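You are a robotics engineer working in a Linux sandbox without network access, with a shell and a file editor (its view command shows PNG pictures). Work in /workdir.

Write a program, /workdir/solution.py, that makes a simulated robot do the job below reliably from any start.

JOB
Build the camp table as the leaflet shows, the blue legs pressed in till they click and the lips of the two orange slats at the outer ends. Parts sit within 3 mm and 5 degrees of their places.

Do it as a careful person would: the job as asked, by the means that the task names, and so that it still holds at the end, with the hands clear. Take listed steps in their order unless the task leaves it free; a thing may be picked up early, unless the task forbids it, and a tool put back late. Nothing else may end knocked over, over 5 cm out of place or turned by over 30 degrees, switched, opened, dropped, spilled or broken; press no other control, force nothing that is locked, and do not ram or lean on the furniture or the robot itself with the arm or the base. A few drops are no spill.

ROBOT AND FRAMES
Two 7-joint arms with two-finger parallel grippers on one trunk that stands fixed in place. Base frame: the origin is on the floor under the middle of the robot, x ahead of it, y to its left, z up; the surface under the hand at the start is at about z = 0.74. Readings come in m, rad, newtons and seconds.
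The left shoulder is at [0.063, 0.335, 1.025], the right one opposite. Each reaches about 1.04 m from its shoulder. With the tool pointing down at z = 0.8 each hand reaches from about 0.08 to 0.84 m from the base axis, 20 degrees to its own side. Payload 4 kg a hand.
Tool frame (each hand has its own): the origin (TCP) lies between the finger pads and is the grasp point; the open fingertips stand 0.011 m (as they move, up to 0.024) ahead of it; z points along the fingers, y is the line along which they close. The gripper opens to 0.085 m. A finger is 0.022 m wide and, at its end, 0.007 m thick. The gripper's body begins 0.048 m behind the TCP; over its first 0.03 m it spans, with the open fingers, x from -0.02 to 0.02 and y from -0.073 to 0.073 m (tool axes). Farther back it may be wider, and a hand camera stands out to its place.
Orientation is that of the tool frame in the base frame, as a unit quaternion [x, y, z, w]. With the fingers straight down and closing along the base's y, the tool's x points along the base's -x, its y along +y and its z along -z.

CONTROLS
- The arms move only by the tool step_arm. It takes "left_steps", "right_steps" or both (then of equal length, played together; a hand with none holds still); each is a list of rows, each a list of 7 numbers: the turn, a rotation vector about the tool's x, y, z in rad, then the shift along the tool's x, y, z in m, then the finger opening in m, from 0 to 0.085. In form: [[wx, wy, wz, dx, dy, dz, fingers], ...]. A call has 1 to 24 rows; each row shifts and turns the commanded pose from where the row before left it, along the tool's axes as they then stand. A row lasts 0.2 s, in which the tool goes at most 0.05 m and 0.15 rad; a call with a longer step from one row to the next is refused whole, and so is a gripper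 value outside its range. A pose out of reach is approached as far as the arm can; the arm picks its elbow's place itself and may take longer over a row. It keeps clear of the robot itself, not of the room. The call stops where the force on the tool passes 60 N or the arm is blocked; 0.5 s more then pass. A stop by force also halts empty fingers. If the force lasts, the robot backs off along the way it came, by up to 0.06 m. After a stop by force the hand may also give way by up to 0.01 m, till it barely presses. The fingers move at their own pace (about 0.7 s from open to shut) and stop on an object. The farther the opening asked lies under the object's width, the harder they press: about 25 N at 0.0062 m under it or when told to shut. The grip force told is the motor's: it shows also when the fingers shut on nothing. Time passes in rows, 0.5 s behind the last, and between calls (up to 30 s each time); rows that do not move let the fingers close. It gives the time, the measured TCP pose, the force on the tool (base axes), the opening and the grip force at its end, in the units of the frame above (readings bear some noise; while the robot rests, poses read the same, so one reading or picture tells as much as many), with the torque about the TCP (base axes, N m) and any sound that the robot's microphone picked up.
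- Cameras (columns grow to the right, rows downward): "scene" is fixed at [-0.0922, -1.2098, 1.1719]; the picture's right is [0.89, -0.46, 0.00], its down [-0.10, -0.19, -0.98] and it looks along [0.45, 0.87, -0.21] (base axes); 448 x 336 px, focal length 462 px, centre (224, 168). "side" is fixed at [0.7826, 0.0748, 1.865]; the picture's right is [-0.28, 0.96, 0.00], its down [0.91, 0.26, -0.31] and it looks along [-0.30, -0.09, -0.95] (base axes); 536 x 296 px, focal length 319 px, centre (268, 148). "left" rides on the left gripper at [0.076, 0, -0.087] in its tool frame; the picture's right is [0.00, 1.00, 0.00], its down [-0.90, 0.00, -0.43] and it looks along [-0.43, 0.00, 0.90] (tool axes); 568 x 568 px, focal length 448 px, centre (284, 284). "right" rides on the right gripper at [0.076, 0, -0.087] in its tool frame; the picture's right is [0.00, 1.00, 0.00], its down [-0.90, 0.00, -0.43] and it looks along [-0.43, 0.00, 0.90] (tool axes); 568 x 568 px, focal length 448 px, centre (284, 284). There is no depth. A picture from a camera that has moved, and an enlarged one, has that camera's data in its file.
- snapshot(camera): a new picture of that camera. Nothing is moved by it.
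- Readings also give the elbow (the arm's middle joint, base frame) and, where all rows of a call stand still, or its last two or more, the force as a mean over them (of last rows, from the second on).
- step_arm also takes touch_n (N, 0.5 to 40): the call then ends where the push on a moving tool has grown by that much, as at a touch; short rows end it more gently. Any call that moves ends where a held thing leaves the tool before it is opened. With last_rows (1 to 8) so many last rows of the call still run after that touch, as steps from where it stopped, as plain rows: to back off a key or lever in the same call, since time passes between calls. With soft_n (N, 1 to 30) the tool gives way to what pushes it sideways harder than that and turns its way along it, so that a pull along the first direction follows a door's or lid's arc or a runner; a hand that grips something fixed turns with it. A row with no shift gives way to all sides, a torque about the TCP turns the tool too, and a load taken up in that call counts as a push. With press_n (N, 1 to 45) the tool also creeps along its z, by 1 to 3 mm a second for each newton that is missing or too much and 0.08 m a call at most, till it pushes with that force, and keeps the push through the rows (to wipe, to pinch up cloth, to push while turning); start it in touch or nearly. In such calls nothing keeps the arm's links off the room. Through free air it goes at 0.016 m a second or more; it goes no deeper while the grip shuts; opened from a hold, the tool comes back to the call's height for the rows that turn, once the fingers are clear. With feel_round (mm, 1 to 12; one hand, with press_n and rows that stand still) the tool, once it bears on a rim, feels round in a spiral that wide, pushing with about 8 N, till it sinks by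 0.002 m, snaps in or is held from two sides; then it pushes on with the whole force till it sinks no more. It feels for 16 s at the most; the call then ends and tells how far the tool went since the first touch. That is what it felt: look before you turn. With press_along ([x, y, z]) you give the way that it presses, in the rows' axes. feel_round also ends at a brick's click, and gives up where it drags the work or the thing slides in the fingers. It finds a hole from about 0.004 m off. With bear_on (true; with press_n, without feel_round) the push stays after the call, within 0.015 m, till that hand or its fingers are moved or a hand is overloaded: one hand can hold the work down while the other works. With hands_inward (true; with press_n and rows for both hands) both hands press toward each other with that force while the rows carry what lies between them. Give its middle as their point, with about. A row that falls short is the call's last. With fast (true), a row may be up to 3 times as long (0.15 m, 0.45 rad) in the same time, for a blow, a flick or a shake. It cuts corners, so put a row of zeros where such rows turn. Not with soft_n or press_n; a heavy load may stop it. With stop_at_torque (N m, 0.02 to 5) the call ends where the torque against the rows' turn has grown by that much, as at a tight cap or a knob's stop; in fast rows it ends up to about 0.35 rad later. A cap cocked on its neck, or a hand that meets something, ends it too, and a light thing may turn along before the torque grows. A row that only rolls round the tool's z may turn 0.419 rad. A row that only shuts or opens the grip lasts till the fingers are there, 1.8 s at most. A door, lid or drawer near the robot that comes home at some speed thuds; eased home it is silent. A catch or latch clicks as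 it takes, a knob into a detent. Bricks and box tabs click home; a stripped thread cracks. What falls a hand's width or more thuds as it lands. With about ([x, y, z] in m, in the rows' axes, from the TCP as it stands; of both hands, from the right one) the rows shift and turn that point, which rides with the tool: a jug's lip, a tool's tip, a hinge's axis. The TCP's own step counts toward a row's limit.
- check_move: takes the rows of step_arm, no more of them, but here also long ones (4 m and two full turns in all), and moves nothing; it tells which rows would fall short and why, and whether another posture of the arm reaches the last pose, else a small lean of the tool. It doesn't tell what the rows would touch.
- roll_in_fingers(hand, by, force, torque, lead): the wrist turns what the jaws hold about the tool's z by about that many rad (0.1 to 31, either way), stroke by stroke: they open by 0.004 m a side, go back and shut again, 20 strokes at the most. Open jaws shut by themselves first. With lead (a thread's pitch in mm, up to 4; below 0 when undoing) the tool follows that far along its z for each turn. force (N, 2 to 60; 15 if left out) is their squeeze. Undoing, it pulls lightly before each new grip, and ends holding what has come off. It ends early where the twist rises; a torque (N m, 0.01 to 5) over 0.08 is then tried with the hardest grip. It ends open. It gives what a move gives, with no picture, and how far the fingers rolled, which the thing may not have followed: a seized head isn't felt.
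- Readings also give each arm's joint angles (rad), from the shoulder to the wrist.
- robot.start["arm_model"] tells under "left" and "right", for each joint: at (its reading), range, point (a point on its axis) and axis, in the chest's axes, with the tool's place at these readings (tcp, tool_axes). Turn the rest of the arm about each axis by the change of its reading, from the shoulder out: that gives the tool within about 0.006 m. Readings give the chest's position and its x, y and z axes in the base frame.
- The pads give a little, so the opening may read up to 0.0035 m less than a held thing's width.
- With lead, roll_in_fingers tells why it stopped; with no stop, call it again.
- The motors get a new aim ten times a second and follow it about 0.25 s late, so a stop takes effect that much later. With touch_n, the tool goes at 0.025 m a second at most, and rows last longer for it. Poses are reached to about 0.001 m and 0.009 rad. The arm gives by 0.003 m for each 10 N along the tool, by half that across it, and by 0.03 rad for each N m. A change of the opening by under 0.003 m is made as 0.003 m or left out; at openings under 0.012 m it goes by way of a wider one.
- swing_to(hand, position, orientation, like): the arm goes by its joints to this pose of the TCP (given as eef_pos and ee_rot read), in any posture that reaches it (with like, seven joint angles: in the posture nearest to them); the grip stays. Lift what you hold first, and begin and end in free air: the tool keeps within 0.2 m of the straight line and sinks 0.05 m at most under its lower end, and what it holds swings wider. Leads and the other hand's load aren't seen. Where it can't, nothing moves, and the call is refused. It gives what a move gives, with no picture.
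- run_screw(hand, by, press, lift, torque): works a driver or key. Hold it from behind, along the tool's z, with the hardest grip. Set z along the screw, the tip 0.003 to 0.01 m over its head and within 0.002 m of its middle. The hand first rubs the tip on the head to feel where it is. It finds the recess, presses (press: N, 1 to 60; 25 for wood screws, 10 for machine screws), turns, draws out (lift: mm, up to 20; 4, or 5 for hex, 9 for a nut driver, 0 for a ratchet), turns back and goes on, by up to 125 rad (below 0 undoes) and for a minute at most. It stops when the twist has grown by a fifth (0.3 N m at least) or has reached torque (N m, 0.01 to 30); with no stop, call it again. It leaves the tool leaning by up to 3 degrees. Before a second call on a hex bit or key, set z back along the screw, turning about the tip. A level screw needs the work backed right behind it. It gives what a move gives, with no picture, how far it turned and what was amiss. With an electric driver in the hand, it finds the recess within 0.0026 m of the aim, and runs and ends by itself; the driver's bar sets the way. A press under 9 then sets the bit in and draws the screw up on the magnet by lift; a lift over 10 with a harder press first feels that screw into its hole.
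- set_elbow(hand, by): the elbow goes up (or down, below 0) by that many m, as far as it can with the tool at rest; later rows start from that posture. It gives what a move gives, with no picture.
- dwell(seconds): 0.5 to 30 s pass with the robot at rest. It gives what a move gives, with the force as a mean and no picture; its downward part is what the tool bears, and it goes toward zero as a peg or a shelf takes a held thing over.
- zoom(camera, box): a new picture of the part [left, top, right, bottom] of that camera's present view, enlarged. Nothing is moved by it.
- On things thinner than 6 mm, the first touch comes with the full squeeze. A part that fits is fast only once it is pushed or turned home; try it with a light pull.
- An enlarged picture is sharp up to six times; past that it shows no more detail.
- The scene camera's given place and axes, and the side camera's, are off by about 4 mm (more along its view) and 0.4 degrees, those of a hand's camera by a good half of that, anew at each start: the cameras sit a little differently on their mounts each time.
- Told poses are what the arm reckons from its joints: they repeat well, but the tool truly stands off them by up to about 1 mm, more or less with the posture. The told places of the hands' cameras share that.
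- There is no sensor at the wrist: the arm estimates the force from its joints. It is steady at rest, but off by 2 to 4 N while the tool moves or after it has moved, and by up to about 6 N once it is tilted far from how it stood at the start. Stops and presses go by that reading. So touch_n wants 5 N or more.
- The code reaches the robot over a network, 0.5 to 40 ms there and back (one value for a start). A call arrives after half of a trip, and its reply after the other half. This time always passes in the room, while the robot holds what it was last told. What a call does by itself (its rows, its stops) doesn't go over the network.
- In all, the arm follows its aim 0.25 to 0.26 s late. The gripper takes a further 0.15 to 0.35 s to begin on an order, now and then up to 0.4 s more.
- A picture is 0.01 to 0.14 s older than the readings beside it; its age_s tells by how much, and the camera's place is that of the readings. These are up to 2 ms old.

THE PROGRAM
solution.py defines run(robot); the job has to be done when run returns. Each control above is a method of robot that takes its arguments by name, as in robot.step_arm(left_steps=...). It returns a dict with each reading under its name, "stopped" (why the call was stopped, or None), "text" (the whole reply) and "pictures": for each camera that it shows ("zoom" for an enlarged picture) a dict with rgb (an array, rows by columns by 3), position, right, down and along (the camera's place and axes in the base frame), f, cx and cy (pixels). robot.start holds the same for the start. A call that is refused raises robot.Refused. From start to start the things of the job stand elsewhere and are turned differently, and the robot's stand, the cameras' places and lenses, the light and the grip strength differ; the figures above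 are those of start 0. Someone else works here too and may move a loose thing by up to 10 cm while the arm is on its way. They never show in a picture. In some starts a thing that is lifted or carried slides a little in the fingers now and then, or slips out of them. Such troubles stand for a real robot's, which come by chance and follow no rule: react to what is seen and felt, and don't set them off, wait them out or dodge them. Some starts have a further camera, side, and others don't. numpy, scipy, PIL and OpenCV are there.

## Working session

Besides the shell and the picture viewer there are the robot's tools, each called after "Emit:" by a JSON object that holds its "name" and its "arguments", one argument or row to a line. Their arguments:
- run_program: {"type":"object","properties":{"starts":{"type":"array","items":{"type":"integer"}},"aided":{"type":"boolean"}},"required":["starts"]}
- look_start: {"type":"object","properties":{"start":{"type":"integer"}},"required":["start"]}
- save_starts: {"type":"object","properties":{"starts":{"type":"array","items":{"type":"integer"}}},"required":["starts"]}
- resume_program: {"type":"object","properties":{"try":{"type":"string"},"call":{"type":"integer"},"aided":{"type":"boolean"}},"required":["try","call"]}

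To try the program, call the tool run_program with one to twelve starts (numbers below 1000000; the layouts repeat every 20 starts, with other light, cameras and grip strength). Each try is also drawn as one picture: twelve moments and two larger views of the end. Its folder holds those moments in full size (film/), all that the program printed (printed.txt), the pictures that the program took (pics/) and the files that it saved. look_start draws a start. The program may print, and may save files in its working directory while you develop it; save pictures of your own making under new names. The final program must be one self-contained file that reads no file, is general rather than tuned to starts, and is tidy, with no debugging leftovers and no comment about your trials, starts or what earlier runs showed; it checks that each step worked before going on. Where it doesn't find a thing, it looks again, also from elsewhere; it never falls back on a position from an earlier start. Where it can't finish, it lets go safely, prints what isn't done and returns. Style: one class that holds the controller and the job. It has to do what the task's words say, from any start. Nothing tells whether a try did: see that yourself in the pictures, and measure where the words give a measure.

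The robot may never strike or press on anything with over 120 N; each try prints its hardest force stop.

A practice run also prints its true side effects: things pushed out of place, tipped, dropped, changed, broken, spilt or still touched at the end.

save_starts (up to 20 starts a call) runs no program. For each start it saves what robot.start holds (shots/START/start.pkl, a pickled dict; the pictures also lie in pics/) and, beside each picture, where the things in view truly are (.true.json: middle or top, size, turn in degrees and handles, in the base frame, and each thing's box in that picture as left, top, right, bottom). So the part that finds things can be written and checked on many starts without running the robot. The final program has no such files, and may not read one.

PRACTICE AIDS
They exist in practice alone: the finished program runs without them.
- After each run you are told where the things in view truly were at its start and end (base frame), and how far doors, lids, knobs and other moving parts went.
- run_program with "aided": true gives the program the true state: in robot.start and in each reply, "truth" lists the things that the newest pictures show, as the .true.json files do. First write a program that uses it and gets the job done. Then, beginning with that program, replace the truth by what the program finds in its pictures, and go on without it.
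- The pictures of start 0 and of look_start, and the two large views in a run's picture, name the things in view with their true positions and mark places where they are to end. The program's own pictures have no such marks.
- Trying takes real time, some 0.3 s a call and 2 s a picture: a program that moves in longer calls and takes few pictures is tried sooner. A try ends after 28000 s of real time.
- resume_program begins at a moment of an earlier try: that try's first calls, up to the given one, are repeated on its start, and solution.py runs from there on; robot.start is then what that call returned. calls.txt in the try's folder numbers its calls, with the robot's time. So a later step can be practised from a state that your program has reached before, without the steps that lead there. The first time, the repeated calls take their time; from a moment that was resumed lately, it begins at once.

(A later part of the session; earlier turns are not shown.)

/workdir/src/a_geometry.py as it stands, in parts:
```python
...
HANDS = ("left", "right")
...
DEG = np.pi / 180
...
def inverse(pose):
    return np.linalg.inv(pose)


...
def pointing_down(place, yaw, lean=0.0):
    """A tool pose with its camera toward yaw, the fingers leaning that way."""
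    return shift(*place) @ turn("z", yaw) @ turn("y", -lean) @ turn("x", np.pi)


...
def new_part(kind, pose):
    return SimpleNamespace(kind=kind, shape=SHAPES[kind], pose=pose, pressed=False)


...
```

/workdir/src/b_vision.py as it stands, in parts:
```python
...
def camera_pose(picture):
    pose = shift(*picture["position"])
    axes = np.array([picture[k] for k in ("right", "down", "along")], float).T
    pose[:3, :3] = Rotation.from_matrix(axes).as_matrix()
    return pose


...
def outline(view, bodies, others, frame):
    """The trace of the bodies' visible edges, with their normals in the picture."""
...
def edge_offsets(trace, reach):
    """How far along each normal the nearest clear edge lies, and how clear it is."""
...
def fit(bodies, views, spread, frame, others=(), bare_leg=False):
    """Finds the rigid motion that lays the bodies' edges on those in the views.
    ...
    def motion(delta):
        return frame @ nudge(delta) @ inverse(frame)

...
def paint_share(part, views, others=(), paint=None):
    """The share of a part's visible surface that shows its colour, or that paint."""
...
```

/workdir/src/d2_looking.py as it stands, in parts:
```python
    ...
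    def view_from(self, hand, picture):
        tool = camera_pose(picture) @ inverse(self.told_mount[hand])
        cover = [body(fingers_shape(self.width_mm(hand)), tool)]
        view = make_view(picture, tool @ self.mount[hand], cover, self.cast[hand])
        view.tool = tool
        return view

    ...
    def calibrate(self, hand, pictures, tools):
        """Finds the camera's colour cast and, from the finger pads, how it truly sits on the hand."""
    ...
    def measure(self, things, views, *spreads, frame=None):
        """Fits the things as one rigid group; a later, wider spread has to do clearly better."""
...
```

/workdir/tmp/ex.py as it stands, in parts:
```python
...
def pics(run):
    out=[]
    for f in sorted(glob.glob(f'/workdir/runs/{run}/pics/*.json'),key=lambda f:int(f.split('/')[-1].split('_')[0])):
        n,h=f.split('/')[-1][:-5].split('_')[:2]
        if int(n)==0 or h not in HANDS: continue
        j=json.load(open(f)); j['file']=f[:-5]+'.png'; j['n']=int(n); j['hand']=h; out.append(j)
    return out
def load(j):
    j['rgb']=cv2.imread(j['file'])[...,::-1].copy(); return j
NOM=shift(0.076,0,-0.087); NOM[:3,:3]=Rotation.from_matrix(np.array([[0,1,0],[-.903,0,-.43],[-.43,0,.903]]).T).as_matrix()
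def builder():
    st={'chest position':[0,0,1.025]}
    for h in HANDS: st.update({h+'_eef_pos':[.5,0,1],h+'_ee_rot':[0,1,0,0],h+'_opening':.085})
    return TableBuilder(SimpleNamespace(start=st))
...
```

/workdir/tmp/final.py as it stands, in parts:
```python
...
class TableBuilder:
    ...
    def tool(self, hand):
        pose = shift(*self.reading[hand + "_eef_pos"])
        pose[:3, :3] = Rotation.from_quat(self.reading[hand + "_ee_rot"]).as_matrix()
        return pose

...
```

```bash
cd /workdir && cat src/c_plan.py src/d3_finding.py
```

```text
# ---------------------------------------------------------------- reach and grasps

UPPER_ARM, FOREARM, WRIST_TO_TCP = 0.421, 0.314, 0.3095
NEAREST, FARTHEST = 0.262, 0.722     # from shoulder to wrist
HALF_TURN = turn("z", np.pi)
QUARTER_ROLLS = [turn("x", quarters * np.pi / 2) for quarters in (1, 2, 3)]
# The turns and shifts of a part that are easily taken for one another.
RIVALS = {"orange": [HALF_TURN], "spine": QUARTER_ROLLS[:1], "skid": QUARTER_ROLLS[::2],
          "rail": QUARTER_ROLLS + [shift(pegs * PEG_PITCH) for pegs in (-2, -1, 1, 2)]}


def wrist(tool):
    return tool[:3, 3] - WRIST_TO_TCP * tool[:3, 2]


def strain(shoulder, tool):
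    """How awkward a tool pose is for an arm with its elbow up; infinite out of reach."""
    to_wrist = wrist(tool) - shoulder
    span, off_trunk = np.linalg.norm(to_wrist), np.hypot(*wrist(tool)[:2])
    if not NEAREST <= span <= FARTHEST + 0.006 or to_wrist[0] < 0.1 or off_trunk < 0.23:
        return np.inf
    out = to_wrist / span
    ahead = (span ** 2 + FOREARM ** 2 - UPPER_ARM ** 2) / (2 * span * FOREARM)
    forearm = ahead * out - np.sqrt(1 - ahead ** 2) * unit(UP - out[2] * out)
    bend = np.arccos(forearm @ tool[:3, 2])
    roll = abs(np.arctan2(forearm @ tool[:3, 1], forearm @ tool[:3, 0]))
    if not 0.25 < bend < 1.95 or roll > 2.98:
        return np.inf
    return (0.2 * roll + 3 * ramp(roll, 2.4, 3.0) + 2 * ramp(span, 0.68, 0.73)
            + 2 * ramp(span, 0.29, 0.25) + 2 * ramp(bend, 0.5, 0.25) + ramp(bend, 1.75, 1.95)
            + 2 * ramp(off_trunk, 0.29, 0.23))


def within_reach(shoulder, tool):
    """The pose, shifted level toward or away from the shoulder as far as the arm needs."""
    to_wrist = wrist(tool) - shoulder
    flat = np.hypot(*to_wrist[:2])
    limits = np.sqrt(np.maximum(np.array([NEAREST + 0.01, FARTHEST]) ** 2 - to_wrist[2] ** 2, 0.02))
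    return moved(tool, (*(to_wrist[:2] * (np.clip(flat, *limits) / flat - 1)), 0))


def between(shoulder, start, goal, step, turn_step=0.13):
    """Poses from start to goal; the hand turns the way that keeps the wrist off its stop."""
    def split(tool):
        axis = np.cross(tool[:3, 2], UP)
        swing = unit(axis) * np.arctan2(np.linalg.norm(axis), -tool[2, 2])
        upright = nudge([0, 0, 0, *-swing]) @ tool
        bearing = np.arctan2(*(wrist(tool) - shoulder)[1::-1])
        return np.r_[tool[:3, 3], swing, bearing + wrap(heading(upright) - bearing)]

    a, b = split(start), split(goal)
    if angle_between(start, goal) < 0.3:
        b[6] = a[6] + wrap(b[6] - a[6])
    change = b - a
    count = int(max(np.linalg.norm(change[:3]) / step,
                    (np.linalg.norm(change[3:6]) + abs(change[6])) / turn_step)) + 1
    poses = []
    for c in a + change * np.arange(1, count + 1)[:, None] / count:
        poses.append(shift(*c[:3]) @ nudge([0, 0, 0, *c[3:6]]) @ pointing_down((0, 0, 0), c[6]))
    return poses


def grasp(tool, width, cost, spare=0.020, askew=np.eye(4)):
    """A way to hold a part, in the part's frame.

    The hand comes to the approach pose with that opening; a part met askew
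    rolls square to the pads as they shut, and the tool pose is how it is then held.
    """
    return SimpleNamespace(tool=tool, approach=askew @ tool, width=width, opening=width + spare, cost=cost)


def bar_grasps(frame, places, leans, rolls=(0,), spares=(20, 8)):
    """Grasps across a bar along the frame's x; places are (x, width, depth under the axis, cost)."""
    found = []
    for (x, width, depth, cost), lean, yaw in itertools.product(places, leans, (0, np.pi)):
        tip, angle = fingertip(width * MM), lean * DEG
        lowest = (tip - 5.1 * MM) * np.cos(angle) + 6 * MM * abs(np.sin(angle)) + 4.9 * MM
        tool = pointing_down((-(tip - 8 * MM) * np.sin(angle), 0, lowest - depth * MM), 0, angle)
        tool = frame @ shift(x * MM) @ turn("z", yaw) @ tool
        found += [grasp(tool, width * MM, cost + abs(lean) / 25 + abs(roll) / 5 + 16 / spare - 0.8,
                        spare * MM, frame @ turn("x", roll * DEG) @ inverse(frame))
                  for roll in rolls for spare in spares]
    return found


def side_toward(direction):
    """How many quarter turns about a part's long axis lead from its top to that direction."""
    return int(np.round(np.arctan2(-direction[1], direction[2]) / (np.pi / 2))) % 4


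def wrong_side(kind, direction):
    """Tells if that direction, in a part's axes, is not one that may be up in the table."""
    return kind != "leg" and side_toward(direction) not in ((0, 2) if kind in ("spine", "bamboo") else (0,))


@lru_cache(maxsize=None)
def grasps_from(kind, quarters, cramped=False):
    """The grasps of a long part from the side that is up after so many quarter turns."""
    frame, sideways = turn("x", quarters * np.pi / 2), quarters % 2
    leans = (0, -15, 15, -30, 30, 42) + (-42,) * cramped
    if kind == "spine":
        places = [(0, 24 if sideways else 44, 8, 0)] + [(x, 18, 7, 1.5) for x in (-60, -42, 42, 60)]
    elif kind == "skid":
        places = [(x, 22 if sideways else 18, 8, abs(x) / 40) for x in (-39, -32, 32, 39)]
    elif kind == "rail":
        places = [(x, 18, 6.5, (x / 50) ** 2) for x in range(-84, 85, 21) if x % 42 or not sideways]
    elif kind == "orange" and quarters == 3:
        places, frame = [(x, 21, -6, abs(x) / 40) for x in (-40, 0, 40)], shift(z=0.0045) @ frame
    elif sideways:
        places = [(x, 12, 0, abs(x) / 40) for x in (-40, 0, 40)]
    else:
        places, leans = [(x, 38, 1, abs(x) / 20) for x in (-40, -20, 0, 20, 40)], (0, -12, 12)
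    if not cramped:
        return bar_grasps(frame, places, leans)
    if kind not in SLATS:
        places += [(x, width, depth - less, cost + less / 2) for x, width, depth, cost in places for less in (9, 11.5)
                   if depth - less > -4]
    rolls = (0, -5, 5) if kind in SLATS and not sideways else (0, -5, 5, -11, 11)
    return bar_grasps(frame, places, leans, rolls, (20, 8, 4.5)) + peg_grasps(quarters) * (kind == "rail")


def peg_grasps(quarters):
    """Grasps of a rail by two of its pegs, which need no room beside its bar."""
    places = {0: [(0, 50, -11.5, 3)], 2: []}.get(quarters, [(21.5 + out, 50, 6, 3 + 0.7 * out) for out in (0, 1.5, 3)])
    across = turn("x", quarters * np.pi / 2) @ turn("z", np.pi / 2 if quarters == 1 else -np.pi / 2)
    return [way for x in (-63, -21, 21, 63)
            for way in bar_grasps(shift(x * MM) @ across, [(*p[:3], p[3] + abs(x) / 40) for p in places],
                                  (0, -8, 8, -15, 15, -22, 22), spares=(20,))]


@lru_cache(maxsize=None)
def leg_grasps(standing, cramped):
    if standing:
        return [grasp(pointing_down((0, 0, 0.059), yaw * DEG, lean * DEG), 0.014, abs(lean) / 15)
                for yaw in range(0, 360, 30) for lean in (0, -12, 12, -24, 24, 36)]
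    frame, spares = turn("y", -np.pi / 2), (20, 8, 4.5)
    places = [(x, 14, depth, abs(x - 40) / 20 + (4.5 - depth) / 2)
              for x in ((3, 15, 30, 45, 60, 72) if cramped else (10, 25, 40, 55)) for depth in (4.5, 2)]
    if cramped:
        return bar_grasps(frame, places, (0, -20, 20, -40, 40), (0, -18, 18, -36, 36), spares[1:])
    steep = bar_grasps(frame, [(55, 14, 4.5, 0), (45, 14, 4.5, 0.5)], (-55, -45, -37, 37, 45, 55), spares=spares)
    return [g for g in steep if g.tool[2, 2] < 0] + bar_grasps(frame, places, (0, -20, 20), spares=spares)


def grasps_of(part, cramped=False):
    if part.kind == "leg":
        return leg_grasps(stands(part), cramped)
    top = side_toward(part.pose[2])
    sides = [way for quarters in (top - 1, top + 1) for way in grasps_from(part.kind, quarters % 4)]
    return grasps_from(part.kind, top, cramped) + sides * (cramped and part.kind in SLATS)


def alike(kind):
    """The turns of a part that leave it looking the same."""
    if kind == "leg":
        return [turn("z", yaw * DEG) for yaw in range(0, 360, 30)]
    if kind == "orange":
        return [np.eye(4)]
    rolls = (0, np.pi) if kind in ("spine", "bamboo") else (0,)
    return [turn("x", roll) @ flip for roll in rolls for flip in (np.eye(4), HALF_TURN)]


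def ways_to_lie(kind):
    """A part's turns in which it can lie along x."""
    if kind == "leg":
        return [flip @ shift(-0.037) @ turn("y", np.pi / 2) for flip in (np.eye(4), HALF_TURN)]
    rolls = {"spine": (0, 1), "bamboo": (0, 1), "skid": (0, 1, 3)}.get(kind, (0, 1, 2, 3))
    flips = (np.eye(4), HALF_TURN) if kind == "orange" else (np.eye(4),)
    return [flip @ turn("x", roll * np.pi / 2) for roll in rolls for flip in flips]


def lying_as_held(part):
    """The turn in which a held part lies along x with the hand over it."""
    ways = ways_to_lie("leg") if part.kind == "leg" else [np.eye(4), *QUARTER_ROLLS]
    return min(ways, key=lambda way: (way @ inverse(part.grip))[2, 2])


def spanning(a, b):
    """The upright frame midway between two points, its x from a to b."""
    return shift(*(a + b) / 2) @ turn("z", np.arctan2(*(b - a)[1::-1]))


def long_axis(kind, pose):
    return pose[:3, 2 if kind == "leg" else 0]


def misfit(kind, pose, goal):
    """A part's shift from its goal in the goal's axes, and its turn from it."""
    offset = (inverse(goal) @ pose)[:3, 3]
    if kind == "leg":
        return offset, np.arccos(min(1.0, pose[:3, 2] @ goal[:3, 2]))
    return offset, min(angle_between(pose @ same, goal) for same in alike(kind))


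def parents(key):
    """The slots whose parts carry the part of this slot."""
    kind, index = key
    if kind == "spine":
        return []
    if kind == "skid":
        return [("spine", 0)]
    if kind == "leg":
        return [("skid", index[0])]
    if kind == "rail":
        return [("leg", (side, index)) for side in (-1, 1)]
    return [("rail", -1), ("rail", 1)]

    # ------------------------------------------------------------ finding things

    def forget(self, part):
        self.parts = [p for p in self.parts if p is not part]

    def built(self):
        return [part for part in self.slots.values() if part]

    def loose(self, *kinds):
        taken = self.built() + list(self.held.values())
        return [part for part in self.parts if part.kind in kinds and not among(part, taken)]

    def missing(self, *kinds):
        return sum(self.KIT[kind] for kind in kinds) - sum(part.kind in kinds for part in self.parts)

    def find_mat(self, views):
        top = self.table + MAT_THICKNESS
        found = match(make_chart(views, self.AREA, top), "mat", 1, np.arange(-15, 16) * DEG)
        if not found:
            raise Setback("the mat is not seen")
        pose = shift(*found[0][:2], top) @ turn("z", found[0][2])
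        self.mat = body(MAT, fit([body(MAT, pose)], views, (3, 3, 0, 0, 0, 0.5), pose).motion @ pose)

    def find_leaflet(self, views):
        chart = make_chart(views, self.AREA, self.table + 0.01)
        options = []
        for x, y, yaw in match(chart, "leaflet", 5, np.arange(-60, 61, 3) * DEG):
            pose = shift(x, y, self.table) @ turn("z", yaw)
            result = fit([body(LEAFLET, pose)], views, (12, 15, 0, 0, 0, 2), pose)
            if result.share > 0.35 and result.count > 50:
                options.append((result.count * (result.share - 0.25), result.motion @ pose))
        return body(LEAFLET, max(options, key=first)[1]) if options else None

    def relief(self, things):
        """A height map of the table, the mat and the things."""
        size = [int((high - low) / CELL) for low, high in (self.AREA[2:], self.AREA[:2])]
        heights = np.full(size, self.table, np.float32)
        solids = [apply(thing.pose, corners) for thing in [self.mat, *things] for corners in thing.shape.solids]
        for corners in sorted(solids, key=lambda c: c[:, 2].max()):
            cells = np.round((corners[:, :2] - self.AREA[::2]) / CELL).astype(np.int32)
            cv2.fillConvexPoly(heights, cv2.convexHull(cells), float(corners[:, 2].max()))
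        return heights

    def read_map(self, chart, points):
        cells = np.round((points[..., :2] - self.AREA[::2]) / CELL).astype(int)
        return chart[np.clip(cells[..., 1], 0, len(chart) - 1), np.clip(cells[..., 0], 0, chart.shape[1] - 1)]

    def resting(self, kind, frame, way, relief):
        """The pose in which a part, lying that way in the level frame, comes to rest."""
        rolls = [0, -8, 8, -14, 14, -22, 22, -32, 32] if kind in SLATS and self.site is not None else [0]
        pitches = np.r_[-15:16] if self.site is None else np.r_[-40:-15:3, -15:16, 16:41:3]
        tilts = np.array(list(itertools.product(pitches, rolls)))
        poses = np.tile(np.eye(4), (len(tilts), 1, 1))
        poses[:, :3, :3] = Rotation.from_euler("YX", tilts * DEG).as_matrix()
        poses = frame @ poses @ way
        points = SHAPES[kind].skin @ poses[:, :3, :3].transpose(0, 2, 1) + poses[:, None, :3, 3]
        rises = (self.read_map(relief, points) - points[..., 2]).max(axis=1)
        best = np.argmin(rises + 1e-5 * np.abs(tilts).sum(axis=1))
        return moved(poses[best], rises[best] * UP)

    def candidates(self, kind, views, raised):
        """For each place where a part of that kind may be: the poses it may have there."""
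        top, count = self.mat.pose[2, 3], 3 * self.missing(*SLATS if kind in SLATS else [kind]) // 2 + 3
        corners = apply(self.mat.pose, self.mat.shape.corners)
        low, high = corners.min(axis=0), corners.max(axis=0)
        area = (low[0] - 0.03, high[0] + 0.22, low[1] - 0.12, high[1] + 0.12)
        blockers = self.parts + [f for f in self.fixtures if f.shape is LEAFLET]
        below = [part for part in self.parts if skin_of(part)[:, 2].max() < top + 2 * raised + 0.005]
        relief = self.relief(below + [f for f in self.fixtures if f.shape is not LEAFLET])
        ways = ways_to_lie(kind)
        if kind in SLATS and self.site is None:
            relief, ways = relief + RACK_HEIGHT, [way for way in ways if way[2, 2] > 0.7]
        places = [[moved(self.goal(key), lift * UP) for lift in (0, 0.008)]
                  for key in self.ready_slots() if key[0] == kind != "spine" and not raised]
        outlines = [(kind, 0.019 + raised, ways)] * (kind != "leg")
        if kind in SLATS and self.site is not None and not raised:
            outlines.append(("slat on edge", 0.042, [way for way in ways if abs(way[2, 2]) < 0.7]))
            places += [[level(slat.pose) @ shift(0, side, 0.014) @ way for way in ways if way[2, 2] > 0.7
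                        for side in (-0.009, 0.009)] for slat in self.parts if slat.kind in SLATS]
        for name, height, turns in outlines:
            for x, y, yaw in match(make_chart(views, area, top + height, blockers), name, count):
                places.append([self.resting(kind, shift(x, y, top) @ turn("z", yaw), way, relief) for way in turns])
        if kind == "leg" and not raised:
            for x, y in match_standing(views, area, top + CUP_HEIGHT, blockers, count + 4):
                places.append([shift(x, y, top + foot) for foot in (CUP_HEIGHT, 0)])
            known = [thing for thing in blockers if among(thing.shape, (LEAFLET, SHAPES["leg"]))]
            for middle, axis in match_fallen(views, area, top, known, count) if self.site is not None else ():
                frame = spanning(middle - axis, middle + axis)
                places.append([frame @ turn("y", -np.arcsin(axis[2])) @ way for way in ways]
                              + [self.resting(kind, frame, way, relief) for way in ways])
        return places

    def weigh(self, part, views):
        """Fits a supposed part and tells how much speaks for it; nothing where it is not there."""
        if paint_share(part, views, self.parts) < 0.25:
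            return 0.0
        result = self.measure_loose(part, views, 5)
        part.pose = result.poses[0]
        paint = paint_share(part, views, self.parts)
        if result.count < 200 or result.share < 0.36 or result.cross_share < 0.2 or paint < 0.45:
            return 0.0
        if result.share < 0.55 and any(overlap(part, decoy) > 0.7 for decoy in self.decoys if decoy.kind == part.kind):
            return 0.0
        if part.kind in SLATS:
            paint = 0.2 + paint_share(part, views, self.parts, part.kind)
        return result.evidence * paint * (1 if part.pose[2, 2] > 0.7 else 0.8)

    def search(self, kind, views, raised):
        """The likeliest part of that kind at each place where one may be, with its weight."""
        found = []
        for poses in self.candidates(kind, views, raised):
            parts = [new_part(kind, pose) for pose in poses]
            found.append(max(((self.weigh(part, views), part) for part in parts), key=first))
        return found

    def find_parts(self, views, least=CLEARLY_SEEN):
        """Adds the parts that the views show with at least that weight and the model lacks."""
        heights = (0.0,) if self.site is None else (0.0, 0.016, 0.06, 0.10)
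        slats_missing = self.missing(*SLATS)
        for kind in filter(self.missing, self.KIT):
            found = [option for raised in heights for option in self.search(kind, views, raised)]
            for weight, part in sorted(found, key=first, reverse=True):
                apart = all(overlap(part, other) < 0.3 for other in self.parts)
                if weight > least and apart and self.missing(kind):
                    if kind == "skid":
                        self.turn_right_side_up(part, views)
                    self.parts.append(part)
        if slats_missing and not self.missing(*SLATS):
            self.sort_slats(views)

    def sort_slats(self, views):
        """Tells the orange slats from the others by comparing their colours."""
        def orangeness(slat):
            others = [part for part in self.parts if part is not slat]
            return (paint_share(slat, views, others, "orange") - paint_share(slat, views, others, "bamboo")
                    + 0.02 * (slat.kind == "orange"))

        slats = sorted(self.loose(*SLATS), key=orangeness, reverse=True)
        for slat, kind in zip(slats, sorted((slat.kind for slat in slats), reverse=True)):
            slat.kind, slat.shape = kind, SHAPES[kind]

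    def explore(self):
        """The first look round: the mat, the leaflet, the parts and what they are stored in."""
        self.parts, self.fixtures = [], []
        for hand in HANDS[::-1]:
            self.unwind(hand)
        views, leaflet = [], None
        for lookouts, least in ((self.LOOKOUTS, CLEARLY_SEEN), (self.FURTHER_LOOKOUTS, FAINTLY_SEEN)):
            views += self.survey(lookouts)
            self.find_mat(views)
            leaflet = leaflet or self.find_leaflet(views)
            self.fixtures = [leaflet] * bool(leaflet)
            self.find_parts(views, least)
            if leaflet and not self.missing(*self.KIT):
                break
        slats = self.loose(*SLATS)
        if not slats:
            raise Setback("no slat is seen")
        top = np.median([slat.pose[2, 3] for slat in slats]) - 0.006 - RACK_HEIGHT
        self.table, self.mat.pose[2, 3] = top - MAT_THICKNESS, top
        for part in slats + list(filter(stands, self.parts)):
            stored = shift(*part.pose[:2, 3], top) @ turn("z", heading(self.mat.pose))
            self.fixtures.append(body(CUP if part.kind == "leg" else RACK, stored))
        self.choose_site()

    def find_frame(self, views):
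        """Searches widely for the frame, which has been pushed away."""
        built, middle, results = self.built(), self.slots[SPINE].pose, []
        poses, offsets = [part.pose for part in built], (-0.06, 0, 0.06)
        for x, y, yaw in itertools.product(offsets, offsets, range(-40, 41, 20)):
            for part, pose in zip(built, poses):
                part.pose = middle @ shift(x, y) @ turn("z", yaw * DEG) @ inverse(middle) @ pose
            results.append(self.measure(built, views[:8], (25, 25, 0, 0, 0, 7)))
        best = max(results, key=lambda result: result.evidence)
        for part, pose in zip(built, best.poses if best.good else poses):
            part.pose = pose

    def has_left(self, key, views):
        """Tells if a built part has clearly left its place."""
        part = self.slots[key]
        result = self.measure([part], views, (2, 2, 1.5, 0.5, 0.5, 1), (3, 3, 6, 2, 3, 2))
        elsewhere = result.good and not self.sits(new_part(part.kind, result.poses[0]), key, 1.3)
        return result.count > 300 and (elsewhere or result.share < 0.2)

    def check_built(self, views):
        """Counts parts that have left their places as loose again; all slats, if several have."""
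        slats = [key for key in self.slots if key[0] in SLATS and self.slots[key]]
        left = [key for key in slats if self.has_left(key, views)]
        self.slots.update(dict.fromkeys(slats if len(left) > 1 else left))
        for key, part in reversed(self.slots.items()):
            carries = any(key in parents(other) for other in self.slots if self.slots[other])
            if part and key[0] in ("spine", "skid", "rail") and not carries and self.has_left(key, views):
                self.slots[key] = None

    def check_loose(self, views):
        """Measures the loose parts anew and forgets those that are clearly gone; tells if much has changed."""
        changed = False
        for part in self.loose(*self.KIT):
            result = self.measure_loose(part, views, 2.5, 10)
            if result.count > 300:
                changed |= distance(part.pose, result.poses[0]) > 0.005
                part.pose = result.poses[0]
                if not result.good or paint_share(part, views, [p for p in self.parts if p is not part]) < 0.3:
                    self.forget(part)
                    changed = True
        return changed

    def take_stock(self, views):
        """Brings the whole model in line with the views."""
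        if not self.succeeds(lambda: self.track(views, [SPINE, *SKIDS])) and len(self.built()) > 2:
            self.find_frame(views)
        self.find_parts(views)
        self.check_built(views)
        if self.check_loose(views):
            self.find_parts(views)

    def follow_up(self, views):
        """Closer views of the places where the views hint at a missing part."""
        known = list(self.parts)
        self.find_parts(views, FAINTLY_SEEN)
        hints = self.parts[len(known):]
        closer = [view for hint in hints[:2] for view in self.look_round(hint.pose)]
        self.parts = known
        return closer

    def review(self, thorough):
        """Looks round the place of the trouble, and farther afield while a part is missing."""
        spot = self.aim[self.busy]
        views = self.look_round(spot)
        if self.built() and np.hypot(*(self.slots[SPINE].pose - spot)[:2, 3]) > 0.12:
            views += self.look_round(self.slots[SPINE].pose)
        if not thorough:
            self.take_stock(views)
        for lookouts in (self.LOOKOUTS, self.FURTHER_LOOKOUTS):
            if thorough or self.missing(*self.KIT):
                views += self.survey(lookouts)
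                views += self.follow_up(views)
                self.take_stock(views)
                thorough = False
        if self.missing(*self.KIT):
            self.decoys = []
            self.find_parts(views, FAINTLY_SEEN)
```

```bash
cd /workdir && cat src/d4_places.py; cat mk.sh lg.sh; cat tmp/sub.py; ls; ls tmp | head -80; cat src/../devtail.py 2>/dev/null | head -80
```

```text
    # ------------------------------------------------------------ places

    def open_slots(self):
        return [key for key, part in self.slots.items() if not part]

    def ready_slots(self):
        return [key for key in self.open_slots() if all(self.slots[parent] for parent in parents(key))]

    def goal(self, key):
        """Where the part of that slot belongs, going by the parts that carry it."""
        kind, index = key
        carriers = [self.slots[parent].pose for parent in parents(key)]
        if kind == "spine":
            return self.site
        if kind == "skid":
            return carriers[0] @ shift(index * SKID_AT) @ turn("z", -np.pi / 2)
        if kind == "leg":
            return carriers[0] @ shift(index[1] * SOCKET_AT, 0, LEG_FOOT)
        if kind == "rail":
            return spanning(*(apply(leg, RAIL_OVER_FOOT * UP) for leg in carriers))
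        pegs = [apply(rail, np.array([index * PEG_PITCH, 0, SLAT_OVER_RAIL])) for rail in carriers]
        return spanning(*pegs[::-1] if index < 0 else pegs)

    def sits(self, part, key, lenience=1.0, proud=0.0):
        """Tells if the part is in that slot, or stands no more than so much proud of it."""
        goal = self.goal(key)
        offset, angle = misfit(part.kind, part.pose, goal)
        offset[2] -= np.clip(offset[2], 0, proud)
        slack, most_askew = SLACK.get(part.kind, SLACK["slat"])
        askew = np.arccos(min(1.0, abs(long_axis(part.kind, part.pose) @ long_axis(part.kind, goal))))
        return ((np.abs(offset) < np.multiply(slack, (1, 1, lenience)) * MM).all()
                and askew < most_askew * lenience * DEG and angle < 12 * DEG)

    def seat(self, part, key):
        """Enters a part as built, its pose named the same way round as its goal."""
        goal = self.goal(key)
        twist = wrap(heading(part.pose) - heading(goal), np.pi) * (part.kind != "leg")
        part.pose = shift(*part.pose[:2, 3], goal[2, 3]) @ turn("z", heading(goal) + twist)
        self.slots[key] = part

    def skid_with_legs(self, side):
        return [key for key in (("skid", side), ("leg", (side, 1)), ("leg", (side, -1))) if self.slots[key]]

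    def track(self, views, keys):
        """Measures anew all that is built, and then the parts of those slots, which have some play."""
        built = self.built()
        if not built:
            return
        if not (self.locate(built, views, (3, 3, 0, 0, 0, 1.2), (12, 8, 0, 0, 0, 3))
                or self.locate(built, views, (30, 30, 0, 0, 0, 8))):
            raise Setback("the frame is no longer where it was")
        for key in (key for key in keys if self.slots[key] and key[0] != "leg"):
            group, spreads = [key], [(0.6, 0.6, 0, 0, 0, 0.3)]
            if key[0] == "skid":
                group = self.skid_with_legs(key[1])
                spreads = [(0.5, 0.7, 0, 0, 0, 0.4), (1, 7, 0, 0, 0, 2)]
            elif key == SPINE:
                spreads = [(1.5, 0.6, 0, 0, 0, 0.3), (12, 1, 0, 0, 0, 1)]
            if key[0] == "rail" or not all(map(self.slots.get, RAILS)):
                self.locate([self.slots[k] for k in group], views, *spreads)

    def room(self, things):
        """A map of the distance to the things and to the mat's edge."""
        return distance_map(np.abs(self.relief(things) - self.mat.pose[2, 3]) < MM)

    def room_at(self, room, points, yaw):
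        """Places all over the mat, and the room that the points would have at each."""
        rows, columns = np.nonzero(self.room([]) > 0.01)
        places = np.c_[columns, rows] * CELL + self.AREA[::2]
        plan = np.unique(np.round(points[:, :2] / 0.004), axis=0) * 0.004 @ turn("z", yaw)[:2, :2].T
        return places, np.min([self.read_map(room, places + point) for point in plan], axis=0)

    def choose_site(self):
        """The spine's place: clear of racks and mat edges, then of loose parts, then handy."""
        yaw = heading(self.mat.pose) + np.pi / 2
        places, hard = self.room_at(self.room(self.fixtures + self.loose(*SLATS, "leg")), SITE.skin, yaw)
        bare = self.relief(self.loose("rail", "skid")) - self.relief([]) < MM
        _, soft = self.room_at(distance_map(bare), SITE.skin, yaw)
        score = 10 * np.minimum(hard, 0.016) + np.minimum(soft, 0.04) - 0.15 * np.abs(places[:, 0] - 0.45)
        best = places[score > score.max() - 1e-4].mean(axis=0)
        self.site = shift(*best, self.mat.pose[2, 3] + 0.012) @ turn("z", yaw)

    def site_body(self):
        return body(SITE, self.slots[SPINE].pose if self.slots[SPINE] else self.site)

    def in_the_way(self, part):
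        return clearance(skin_of(part), [self.site_body()]) < 0.004

    def spare_places(self, part, way):
        """Roomy poses all along the mat, off the site, for a part that lies that way; the best first."""
        room = self.room([p for p in self.parts if p is not part] + self.fixtures + [self.site_body()])
        points, options = apply(way, part.shape.skin), []
        for yaw in heading(self.mat.pose) + np.arange(0, 360, 30) * DEG:
            places, margin = self.room_at(room, points, yaw)
            score = np.minimum(margin, 0.035) - 0.02 * np.linalg.norm(places - self.site[:2, 3], axis=1)
            bands = np.floor((places[:, 1] - self.site[1, 3]) / 0.12)
            for band in np.unique(bands):
                best = np.argmax(score + (bands == band))
                if margin[best] > 0.006:
                    place = shift(*places[best], self.mat.pose[2, 3] - points[:, 2].min())
                    options.append((-score[best], place @ turn("z", yaw) @ way))
        return [pose for _, pose in sorted(options, key=first)]

    # ------------------------------------------------------------ planning grasps

    def crowding(self, part, tool, opening):
        """A cost for the lack of room round the hand at a pose and just behind it."""
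        points = hand_shape(round(opening / MM)).skin
        points = apply(tool, np.vstack([points, points - (0, 0, 0.02)]))
        floor = min(points[:, 2].min() - self.table, clearance(points, [self.mat]))
        room = clearance(points, [t for t in self.parts + self.fixtures if t is not part], 0.008)
        return np.inf if min(floor, room) < 0.0004 else 4 * float(ramp(room, 0.007, 0.0))

    def suits(self, part, way):
        """A cost for taking the part with that grasp, apart from the arm's strain."""
        itself = [body(part.shape, np.eye(4))]
        for tool, opening, need in ((way.tool, way.width + 0.003, 0.0003), (way.approach, way.opening, 0.0015)):
            if clearance(apply(tool, hand_shape(round(opening / MM)).skin), itself) < need:
                return np.inf
        cost = self.crowding(part, part.pose @ way.approach, way.opening)
        return max(cost, self.crowding(part, part.pose @ way.approach, way.width) - 1) if cost < np.inf else cost

    def strain_at(self, hand, tool, flattest=60 * DEG):
        """The strain at a pose from which the hand has to rise."""
        if -tool[2, 2] < np.cos(flattest):
            return np.inf
        return max(strain(self.shoulder[hand], pose) for pose in (tool, moved(tool, 0.03 * UP)))

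    def strain_of(self, hand, part, way):
        """The strain of taking a part with that grasp; a slat may be taken from the side at a pinch."""
        tool = part.pose @ way.approach
        if part.kind in SLATS:
            return self.strain_at(hand, tool, 100 * DEG) + 3 * ramp(tool[2, 2], -0.6, -0.3)
        return self.strain_at(hand, tool)

    def picks(self, part, cramped=False):
        """The hands and grasps that reach a loose part, the handiest first."""
        options = [(way.cost + self.strain_of(hand, part, way), hand, way)
                   for hand in HANDS for way in grasps_of(part, cramped)]
        return sorted((option for option in options if option[0] < np.inf), key=first)

    def plan(self, part, goals, cramped=False):
        """The best hand and grasp to bring a loose part to one of the goals; None if there is none."""
        ends = [goal @ same for goal in goals for same in alike(part.kind)]
        best = SimpleNamespace(cost=np.inf)
        for cost, hand, way in self.picks(part, cramped):
            if cost >= best.cost:
                break
            places = sorted(((self.strain_at(hand, end @ way.tool), end) for end in ends), key=first)
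            if places and cost + places[0][0] < best.cost:
                cost += self.suits(part, way)
            for more, end in places:
                if cost + more < best.cost:
                    more += self.crowding(part, end @ way.tool, way.width + 0.006)
                if cost + more < best.cost:
                    best = SimpleNamespace(cost=cost + more, hand=hand, way=way, part=part)
        return best if best.cost < np.inf else None

    def plan_any(self, parts, goals):
        """The best plan for any of the parts, with a cramped grasp only where no other does well."""
        plans = []
        for cramped in (False, True):
            if all(plan.cost > 8 for plan in plans):
                plans += filter(None, (self.plan(part, goals, cramped) for part in parts))
        return min(plans, key=lambda plan: plan.cost, default=None)

    def frees(self, part, stroke):
        """Tells if the part can slide by that stroke, and can then be taken."""
        pose, skin, on_mat = part.pose, skin_of(part), self.room([]) > 0.01
        things = [thing for thing in [self.mat, *self.parts, *self.fixtures] if thing is not part]
        swept = np.vstack([skin + share * stroke for share in (0.3, 0.65, 1)])
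        middle = skin.mean(axis=0)
        modest = np.linalg.norm(stroke) < 0.03 or unit(stroke) @ unit(self.mat.pose[:3, 3] - middle) > 0.3
        stays = self.read_map(on_mat, middle + stroke) or (modest and not self.read_map(on_mat, middle))
        if not stays or min(clearance(swept, [thing]) for thing in things) < -0.003:
            return False
        part.pose = moved(pose, stroke)
        free = any(self.suits(part, way) < 3 for _, _, way in self.picks(part))
        part.pose = pose
        return free

    def plan_shove(self, part):
        """The shortest push with shut fingers that frees a hemmed-in part; None if there is none."""
        skin, axis = skin_of(part), long_axis(part.kind, part.pose)
        middle = (skin.min(axis=0) + skin.max(axis=0)) / 2
        for length, quarters in itertools.product((0.02, 0.045, 0.075), range(4)):
            frame = spanning(middle - axis, middle + axis) @ turn("z", quarters * np.pi / 2)
            local, stroke = apply(inverse(frame), skin), length * frame[:3, 0]
            local = local[np.abs(local[:, 1]) < 0.011]
            rear = local[local[:, 0] < local[:, 0].min() + 0.007]
            options = []
            for hand, depth, yaw, lean in itertools.product(HANDS, (0.009, 0.006), range(4), (0, -15, 15, 30)):
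                tip = apply(frame, np.array([rear[:, 0].min() - 0.017, 0, rear[:, 2].max() - depth]))
                start = pointing_down(tip, heading(frame) + yaw * np.pi / 2, lean * DEG) @ shift(z=-fingertip(0))
                end = moved(start, stroke + 0.005 * frame[:3, 0])
                cost = abs(lean) / 15 - 300 * depth + max(self.strain_at(hand, tool) for tool in (start, end))
                options.append((cost, SimpleNamespace(hand=hand, start=start, end=end)))
            for cost, plan in sorted(options, key=first) if self.frees(part, stroke) else ():
                poses = [(None, plan.start)] + [(part, moved(plan.end, -stroke * i / 4)) for i in range(4)]
                if cost < np.inf and all(self.crowding(pushed, tool, 0) < 3.5 for pushed, tool in poses):
                    return plan
        return None

    def best_turn(self, hand, goal):
        """Of the alike turns at the goal, the handiest for the held part; None if there is none."""
        part, options = self.held[hand], []
        for same in alike(part.kind):
            tool = goal @ same @ inverse(part.grip)
            cost = self.strain_at(hand, tool)
            if cost < np.inf:
                cost += min(9, self.crowding(part, tool, part.width + 0.006))
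            options.append((cost, same))
        cost, same = min(options, key=first)
        return same if cost < np.inf else None

    def plan_handover(self, part, giver, way, goal):
        """A meeting pose and a grasp by which the other hand gets the part a quarter turn nearer its goal."""
        def strain_there(hand, tool):
            from_own_side = tool[1, 2] * self.shoulder[hand][1] < 0
            return self.strain_at(hand, tool) if from_own_side else np.inf

        taker, options = HANDS[giver == "left"], []
        for flip, quarters in itertools.product((np.eye(4), HALF_TURN), range(4)):
            meeting = shift(0.46, 0, self.table + 0.23) @ flip @ turn("x", (45 + 90 * quarters) * DEG)
            cost = strain_there(giver, meeting @ way.tool)
            for other in grasps_from(part.kind, 1 - side_toward(-way.tool[:3, 2]) % 2) if cost < np.inf else ():
                if other.opening > other.width + 0.015:
                    onward = min(6, *(self.strain_at(taker, goal @ same @ other.tool) for same in alike(part.kind)))
                    more = other.cost + strain_there(taker, meeting @ other.tool) + onward
                    options.append((cost + more, other, meeting))
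        giving = body(hand_shape(round(way.opening / MM)), way.tool)
        for cost, other, meeting in sorted(options, key=first):
            points = apply(other.tool, hand_shape(round(other.opening / MM)).skin)
            if (cost < np.inf and clearance(points, [giving]) > 0.018
                    and clearance(points, [body(part.shape, np.eye(4))]) > 0.004):
                return SimpleNamespace(cost=cost, giver=giver, taker=taker, way=other, meeting=meeting)
        return None

    def plan_turning(self, part, goal):
        """The best pick-up of a part by a wrong side, such that it can be handed over."""
        for cramped in (False, True):
            best = SimpleNamespace(cost=np.inf)
            for cost, hand, way in self.picks(part, cramped):
                if cost >= best.cost:
                    break
                cost += self.suits(part, way) if wrong_side(part.kind, -way.tool[:3, 2]) else np.inf
                handover = self.plan_handover(part, hand, way, goal) if cost < best.cost else None
                if handover and cost + handover.cost < best.cost:
                    best = SimpleNamespace(cost=cost + handover.cost, hand=hand, way=way, part=part)
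            if best.cost < np.inf:
                return best
        return None
#!/bin/bash
cd /workdir; cat src/*.py devtail.py > solution.py; [ -n "$1" ] && echo "$1" >> solution.py; python -c "import solution"
#!/bin/bash
# lg.sh RUN from to [grep -v pattern]
d=$(ls -d /workdir/runs/*$1* | tail -1); awk -v a=$2 -v b=$3 '$1+0>=a && $1+0<=b' $d/log.txt | grep -v '> pic' | grep -vE "${4:-zzzz}" | sed -E 's/ +/ /g; s/\[ /[/g; s/-0\.0([] |])/0\1/g; s/\.0([] |])/\1/g' | cut -c1-170
import glob
def sub(f,a,b,n=1):
    fs=[x for x in sorted(glob.glob('/workdir/src/*.py')) if a in open(x).read()]
    assert len(fs)==1,(fs,a[:80]); f=fs[0]
    s=open(f).read(); assert n==0 or s.count(a)==1,('many',a[:80]); open(f,'w').write(s.replace(a,b))
def R(a,b,n=1): sub(None,a,b,n)
def D(name,new):
    """replace a whole def"""
    import re
    hits=[]
    for f in sorted(glob.glob('/workdir/src/*.py')):
        s=open(f).read(); m=re.search(r'^( *)def %s\('%name,s,re.M)
        if m and len(m.group(1))<=4: hits.append((f,s,m))
    assert len(hits)==1,(name,len(hits)); f,s,m=hits[0]; ind=len(m.group(1))
    e=re.search(r'\n+(?= {0,%d}[^\s)\]])'%ind,s[m.end():]); end=m.end()+e.start() if e else len(s.rstrip('\n'))
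    new=new.strip('\n')
    open(f,'w').write(s[:m.start()]+new+s[end:] if new else s[:m.start()]+s[end:].lstrip('\n'))
V=B=G=C=None
dev.py
devdrop.py
devtail.py
dry.py
lg.sh
mk.sh
mkd.sh
mont.py
old
ov.py
pic.py
pics
q.sh
replay.py
runs
shots
solution.py
src
start0
t1.py
t2.py
t3.py
t_base.py
tmp
truth.py
vt.py
a.png
a1.png
a2.png
b.png
big.py
c1.txt
c2.txt
cal.py
cap.py
cap_018_start69.pkl
cap_018_start70.pkl
cap_018_start71.pkl
cap_018_start72.pkl
capl.py
cast.pkl
cast.py
d1.py
d1.txt
d2.py
d2.txt
d3.py
d4.py
d5.py
d6.py
d7.py
d8.py
d9.py
drift.py
drop_bamboo.txt
drop_leg.txt
drop_orange.txt
drop_rail.txt
drop_skid.txt
drops.py
dry.out
dry0.txt
dry1.txt
dry10.txt
dry11.txt
dry12.txt
dry13.txt
dry14.txt
dry15.txt
dry16.txt
dry17.txt
dry18.txt
dry19.txt
dry2.txt
dry3.txt
dry4.txt
dry5.txt
dry6.txt
dry7.txt
dry8.txt
dry9.txt
e1.py
e1.txt
e2.py
e2.txt
e3.py
e4.py
e5.py
e6.py
emb.py
ex.py
ff.py
final.py
h.py
h223.txt
h223b.txt
leaf.pkl
leaf.py
leans.py
legs.pkl
legs.py
m.png
m1.py
m2.py
m3.py
m4.py


# ---- dev only
import pickle, time, traceback
np.set_printoptions(suppress=True, linewidth=250, precision=1)
DEV = SimpleNamespace(n=0, depth=0, file=None, rec=[], t0=time.time(), b=None, quiet=0)
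def log(*a):
    print('%4d %s' % (DEV.n, ' ' * DEV.depth), *a, file=DEV.file, flush=True)
def ps(p):
    r = Rotation.from_matrix(p[:3, :3]).as_euler('xyz', degrees=True)
    return '[%.1f %.1f %.1f|%.1f %.1f %.1f]' % (*p[:3, 3] * 1000, *r)
def brief(x):
    if isinstance(x, np.ndarray): return ps(x) if x.shape == (4, 4) else str(x * 1000)
    if isinstance(x, SimpleNamespace):
        if hasattr(x, 'kind'): return x.kind + ps(x.pose)
        if hasattr(x, 'way'): return 'plan(%s %.1f %s)' % (getattr(x, 'hand', 'over'), x.cost, brief(x.way))
        if hasattr(x, 'opening'): return 'way' + ps(x.tool) + '%.0f' % (x.opening * 1000)
        return '.'
    if isinstance(x, (list, tuple)):
        return '%d items' % len(x) if isinstance(x, list) else '(' + ','.join(map(brief, x)) + ')'
    return '%.4g' % x if isinstance(x, float) else str(x)
class Rec:
    def __init__(s, r):
        s.r = r; s.start = r.start; s.Refused = r.Refused
        DEV.rec.append(('start', {}, {k: v for k, v in r.start.items() if k != 'pictures'}))
    def __getattr__(s, name):
        def f(**k):
            try: r = getattr(s.r, name)(**k)
            except s.Refused as e:
                DEV.rec.append((name, k, str(e))); log('REFUSED', name, e); raise
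            DEV.n += 1
            DEV.rec.append((name, k, {a: v for a, v in r.items() if a != 'pictures'}))
            if name in ('set_elbow', 'swing_to'): log(name, np.array(r[k['hand'] + '_joint angles']).round(2).tolist(), k['hand'], np.array(r[k['hand'] + '_elbow']) * 1000)
            if name != 'set_elbow' and 'out of reach' in r.get('text', ''): log('SHORT', r['text'].split('arm can:')[1].split('\n')[0][:100])
            if name != 'snapshot':
                for h in HANDS:
                    if h + '_steps' in k or k.get('hand') == h:
                        p = shift(*r[h + '_eef_pos']); p[:3, :3] = Rotation.from_quat(r[h + '_ee_rot']).as_matrix()
                        log('>', h[0], len(k.get(h + '_steps', [])), ps(p), 'F', np.array(r[h + '_contact_force']), 'w %.1f' % (r[h + '_opening'] * 1000), 'q7 %.2f' % r[h + '_joint angles'][6], (r['stopped'] or '')[8:70], r.get('heard') or '')
            else: log('> pic', k['camera'])
            return r
        return f
def traced(name):
    m = getattr(TableBuilder, name)
    def f(self, *a, **k):
        log(name, *map(brief, a), '' if name != 'fill' else 't=%.0f clock=%.0f' % (time.time() - DEV.t0, self.reading['clock'])); DEV.depth += 1
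        try: r = m(self, *a, **k)
        except Setback as e:
            log('SETBACK', e) if not hasattr(e, 'told') else None; e.told = 1; raise
        finally: DEV.depth -= 1
        if r is not None and not isinstance(r, list): log(name, '=', brief(r))
        if name in ('explore', 'review'):
            log('   ', ' '.join(brief(p) for p in self.loose(*self.KIT)), 'missing', [k for k in self.KIT if self.missing(k)])
            log('    mat', ps(self.mat.pose), [ps(f.pose) for f in self.fixtures if f.shape is LEAFLET])
        return r
    setattr(TableBuilder, name, f)
for _n in 'explore review fill take set_down lay_aside shift_aside hand_over insert line_up feed bear_down press_home confirm square_up let_go withdraw inspect take_stock find_parts check_built check_loose finish_started regrasp shove follow_up plan_any find_frame'.split():
    if hasattr(TableBuilder, _n): traced(_n)
_measure = TableBuilder.measure
def measure_(self, things, views, *a, **k):
    r = _measure(self, things, views, *a, **k)
    d = (r.poses[0] - things[0].pose)[:3, 3] * 1000
    log('fit' if not DEV.quiet else 'sfit', things[0].kind + ('+%d' % (len(things) - 1) if len(things) > 1 else ''), 'v%d' % len(views), ps(r.poses[0]), 'd', d, '%.1f' % np.degrees(angle_between(r.poses[0], things[0].pose)), 'n%d s%.2f x%.2f' % (r.count, r.share, r.cross_share), '' if r.good else 'BAD')
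    if hasattr(DEV, 'hook'): DEV.hook(self, things, views, r)
    return r
TableBuilder.measure = measure_
_weigh = TableBuilder.weigh
def weigh_(self, *a):
    DEV.quiet = 1; w = _weigh(self, *a); DEV.quiet = 0
    if w: log('weight %.0f' % w, brief(a[0]))
    return w
TableBuilder.weigh = weigh_
def run(robot, name='log.txt'):
    DEV.file = open(name, 'w')
    try:
        DEV.b = TableBuilder(Rec(robot)); DEV.b.build()
    except Exception:
        log(traceback.format_exc().replace('\n', '\n%d ' % DEV.n)); print(traceback.format_exc()[-600:])
    finally:
        log('END t=%.0f' % (time.time() - DEV.t0))
```

```bash
cd /workdir/tmp && cat > l254.py <<'EOF'
from ex import *
run='046_start254'
b=builder(); P=pics(run)
for h in HANDS[::-1]:
    p=[load(j) for j in P[:10] if j['hand']==h]
    b.calibrate(h,p,[camera_pose(j)@inverse(NOM) for j in p])
print(b.cast)
b.reading['right_opening']=0.0139
byn={j['n']:j for j in P}
def vis(v,part):
    im=v.rgb.copy()
    im=np.clip((im/255.)**0.6*255,0,255).astype(np.uint8)
    t=outline(v,[part],[],np.eye(4))
    off,cl=edge_offsets(t,1.5)
    im=cv2.resize(im,None,fx=2,fy=2,interpolation=cv2.INTER_CUBIC)
    for p,c in zip(t.pixels,cl):
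        cv2.circle(im,tuple(np.round(p*2+.5).astype(int)),1,(int(255*(1-c)),int(255*c),0),-1)
    return im[480:,440:700]
T=[]
for n in (167,172,175,207,212,218,300,388):
    v=b.view_from('right',load(byn[n]))
    part=new_part('leg',v.tool@inverse(pointing_down((0,0,0.059),0,0)))
    b.held['right']=part
    spreads=[(2, 0.4, 1.5, 0.5, 2, 0.5), (8, 0.6, 5, 1, 10, 1),(4, 0.4, 18, 0.5, 3, 0.5)]
    p0=part.pose
    for s in spreads:
        r=fit([part],[v],s,v.tool,[],True)
        d=inverse(v.tool)@r.motion@v.tool
        print(n,s,r.count,round(r.share,3),np.round(d[:3,3]*1e3,1),np.round(Rotation.from_matrix(d[:3,:3]).as_rotvec()/DEG,1))
    r=b.measure([part],[v],*spreads,frame=v.tool); part.pose=r.poses[0]
    print('   best',round(r.share,3),'paint',round(paint_share(part,[v]),2), 'floor',np.median(v.floor)/256)
    T.append(vis(v,part))
cv2.imwrite('a.png',np.hstack([cv2.resize(t,None,fx=.62,fy=.62,interpolation=cv2.INTER_AREA) for t in T])[...,::-1])
EOF
python l254.py
```

```text
{'right': (np.float32(0.0016616359), np.float32(0.005064152)), 'left': (np.float32(0.023698427), np.float32(0.008658789))}
167 (2, 0.4, 1.5, 0.5, 2, 0.5) 221 0.36 [-0.5  0.  -1.2] [ 0.1  0.8 -0. ]
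167 (8, 0.6, 5, 1, 10, 1) 221 0.358 [-0.4  0.  -1.3] [ 0.1  0.7 -0. ]
167 (4, 0.4, 18, 0.5, 3, 0.5) 221 0.359 [-0.4  0.  -1.3] [ 0.1  0.7 -0. ]
   best 0.36 paint 1.0 floor 2.734375
172 (2, 0.4, 1.5, 0.5, 2, 0.5) 222 0.374 [-0.4 -0.  -1.3] [ 0.1  0.8 -0. ]
172 (8, 0.6, 5, 1, 10, 1) 222 0.374 [-0.3 -0.  -1.4] [ 0.1  0.7 -0. ]
172 (4, 0.4, 18, 0.5, 3, 0.5) 222 0.375 [-0.2 -0.  -1.5] [ 0.1  0.7 -0. ]
   best 0.374 paint 1.0 floor 2.55859375
175 (2, 0.4, 1.5, 0.5, 2, 0.5) 222 0.384 [-0.3 -0.  -1.4] [ 0.1  0.7 -0. ]
175 (8, 0.6, 5, 1, 10, 1) 222 0.384 [-0.2 -0.  -1.5] [ 0.1  0.7 -0. ]
175 (4, 0.4, 18, 0.5, 3, 0.5) 222 0.384 [-0.2 -0.  -1.5] [ 0.1  0.6 -0. ]
   best 0.384 paint 1.0 floor 2.60546875
207 (2, 0.4, 1.5, 0.5, 2, 0.5) 218 0.273 [-1.  -0.3 -1.3] [ 0.1  0.5 -0. ]
207 (8, 0.6, 5, 1, 10, 1) 220 0.27 [-1.4 -0.2 -1. ] [-0.2  0.6  0. ]
207 (4, 0.4, 18, 0.5, 3, 0.5) 220 0.271 [-0.8 -0.3 -1.5] [ 0.1  0.3 -0. ]
   best 0.273 paint 1.0 floor 2.23046875
212 (2, 0.4, 1.5, 0.5, 2, 0.5) 221 0.275 [-0.7  0.  -1.6] [-0.4  0.  -0. ]
212 (8, 0.6, 5, 1, 10, 1) 216 0.281 [-0.5  0.2 -1.9] [-0.6 -0.3 -0. ]
212 (4, 0.4, 18, 0.5, 3, 0.5) 221 0.274 [-0.5  0.1 -1.8] [-0.5 -0.1 -0. ]
   best 0.275 paint 1.0 floor 2.2265625
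218 (2, 0.4, 1.5, 0.5, 2, 0.5) 221 0.323 [-1.2 -0.  -1. ] [-0.   0.5  0. ]
218 (8, 0.6, 5, 1, 10, 1) 221 0.323 [-1.3 -0.  -1. ] [-0.   0.5  0. ]
218 (4, 0.4, 18, 0.5, 3, 0.5) 222 0.321 [-1.1 -0.  -1.1] [-0.   0.4  0. ]
   best 0.323 paint 1.0 floor 2.8046875
300 (2, 0.4, 1.5, 0.5, 2, 0.5) 219 0.255 [-0.5 -0.  -1.4] [-0.4  0.5  0. ]
300 (8, 0.6, 5, 1, 10, 1) 217 0.257 [-0.   0.1 -1.8] [-0.7  0.3  0. ]
300 (4, 0.4, 18, 0.5, 3, 0.5) 220 0.254 [-0.1 -0.  -1.8] [-0.4  0.3  0. ]
   best 0.255 paint 1.0 floor 2.1796875
388 (2, 0.4, 1.5, 0.5, 2, 0.5) 222 0.255 [-0.8 -0.  -0.9] [-0.3  0.3  0. ]
388 (8, 0.6, 5, 1, 10, 1) 222 0.254 [-0.8 -0.  -0.9] [-0.3  0.3  0. ]
388 (4, 0.4, 18, 0.5, 3, 0.5) 222 0.251 [-1.2 -0.  -0.5] [-0.3  0.5  0. ]
   best 0.255 paint 1.0 floor 2.203125
```

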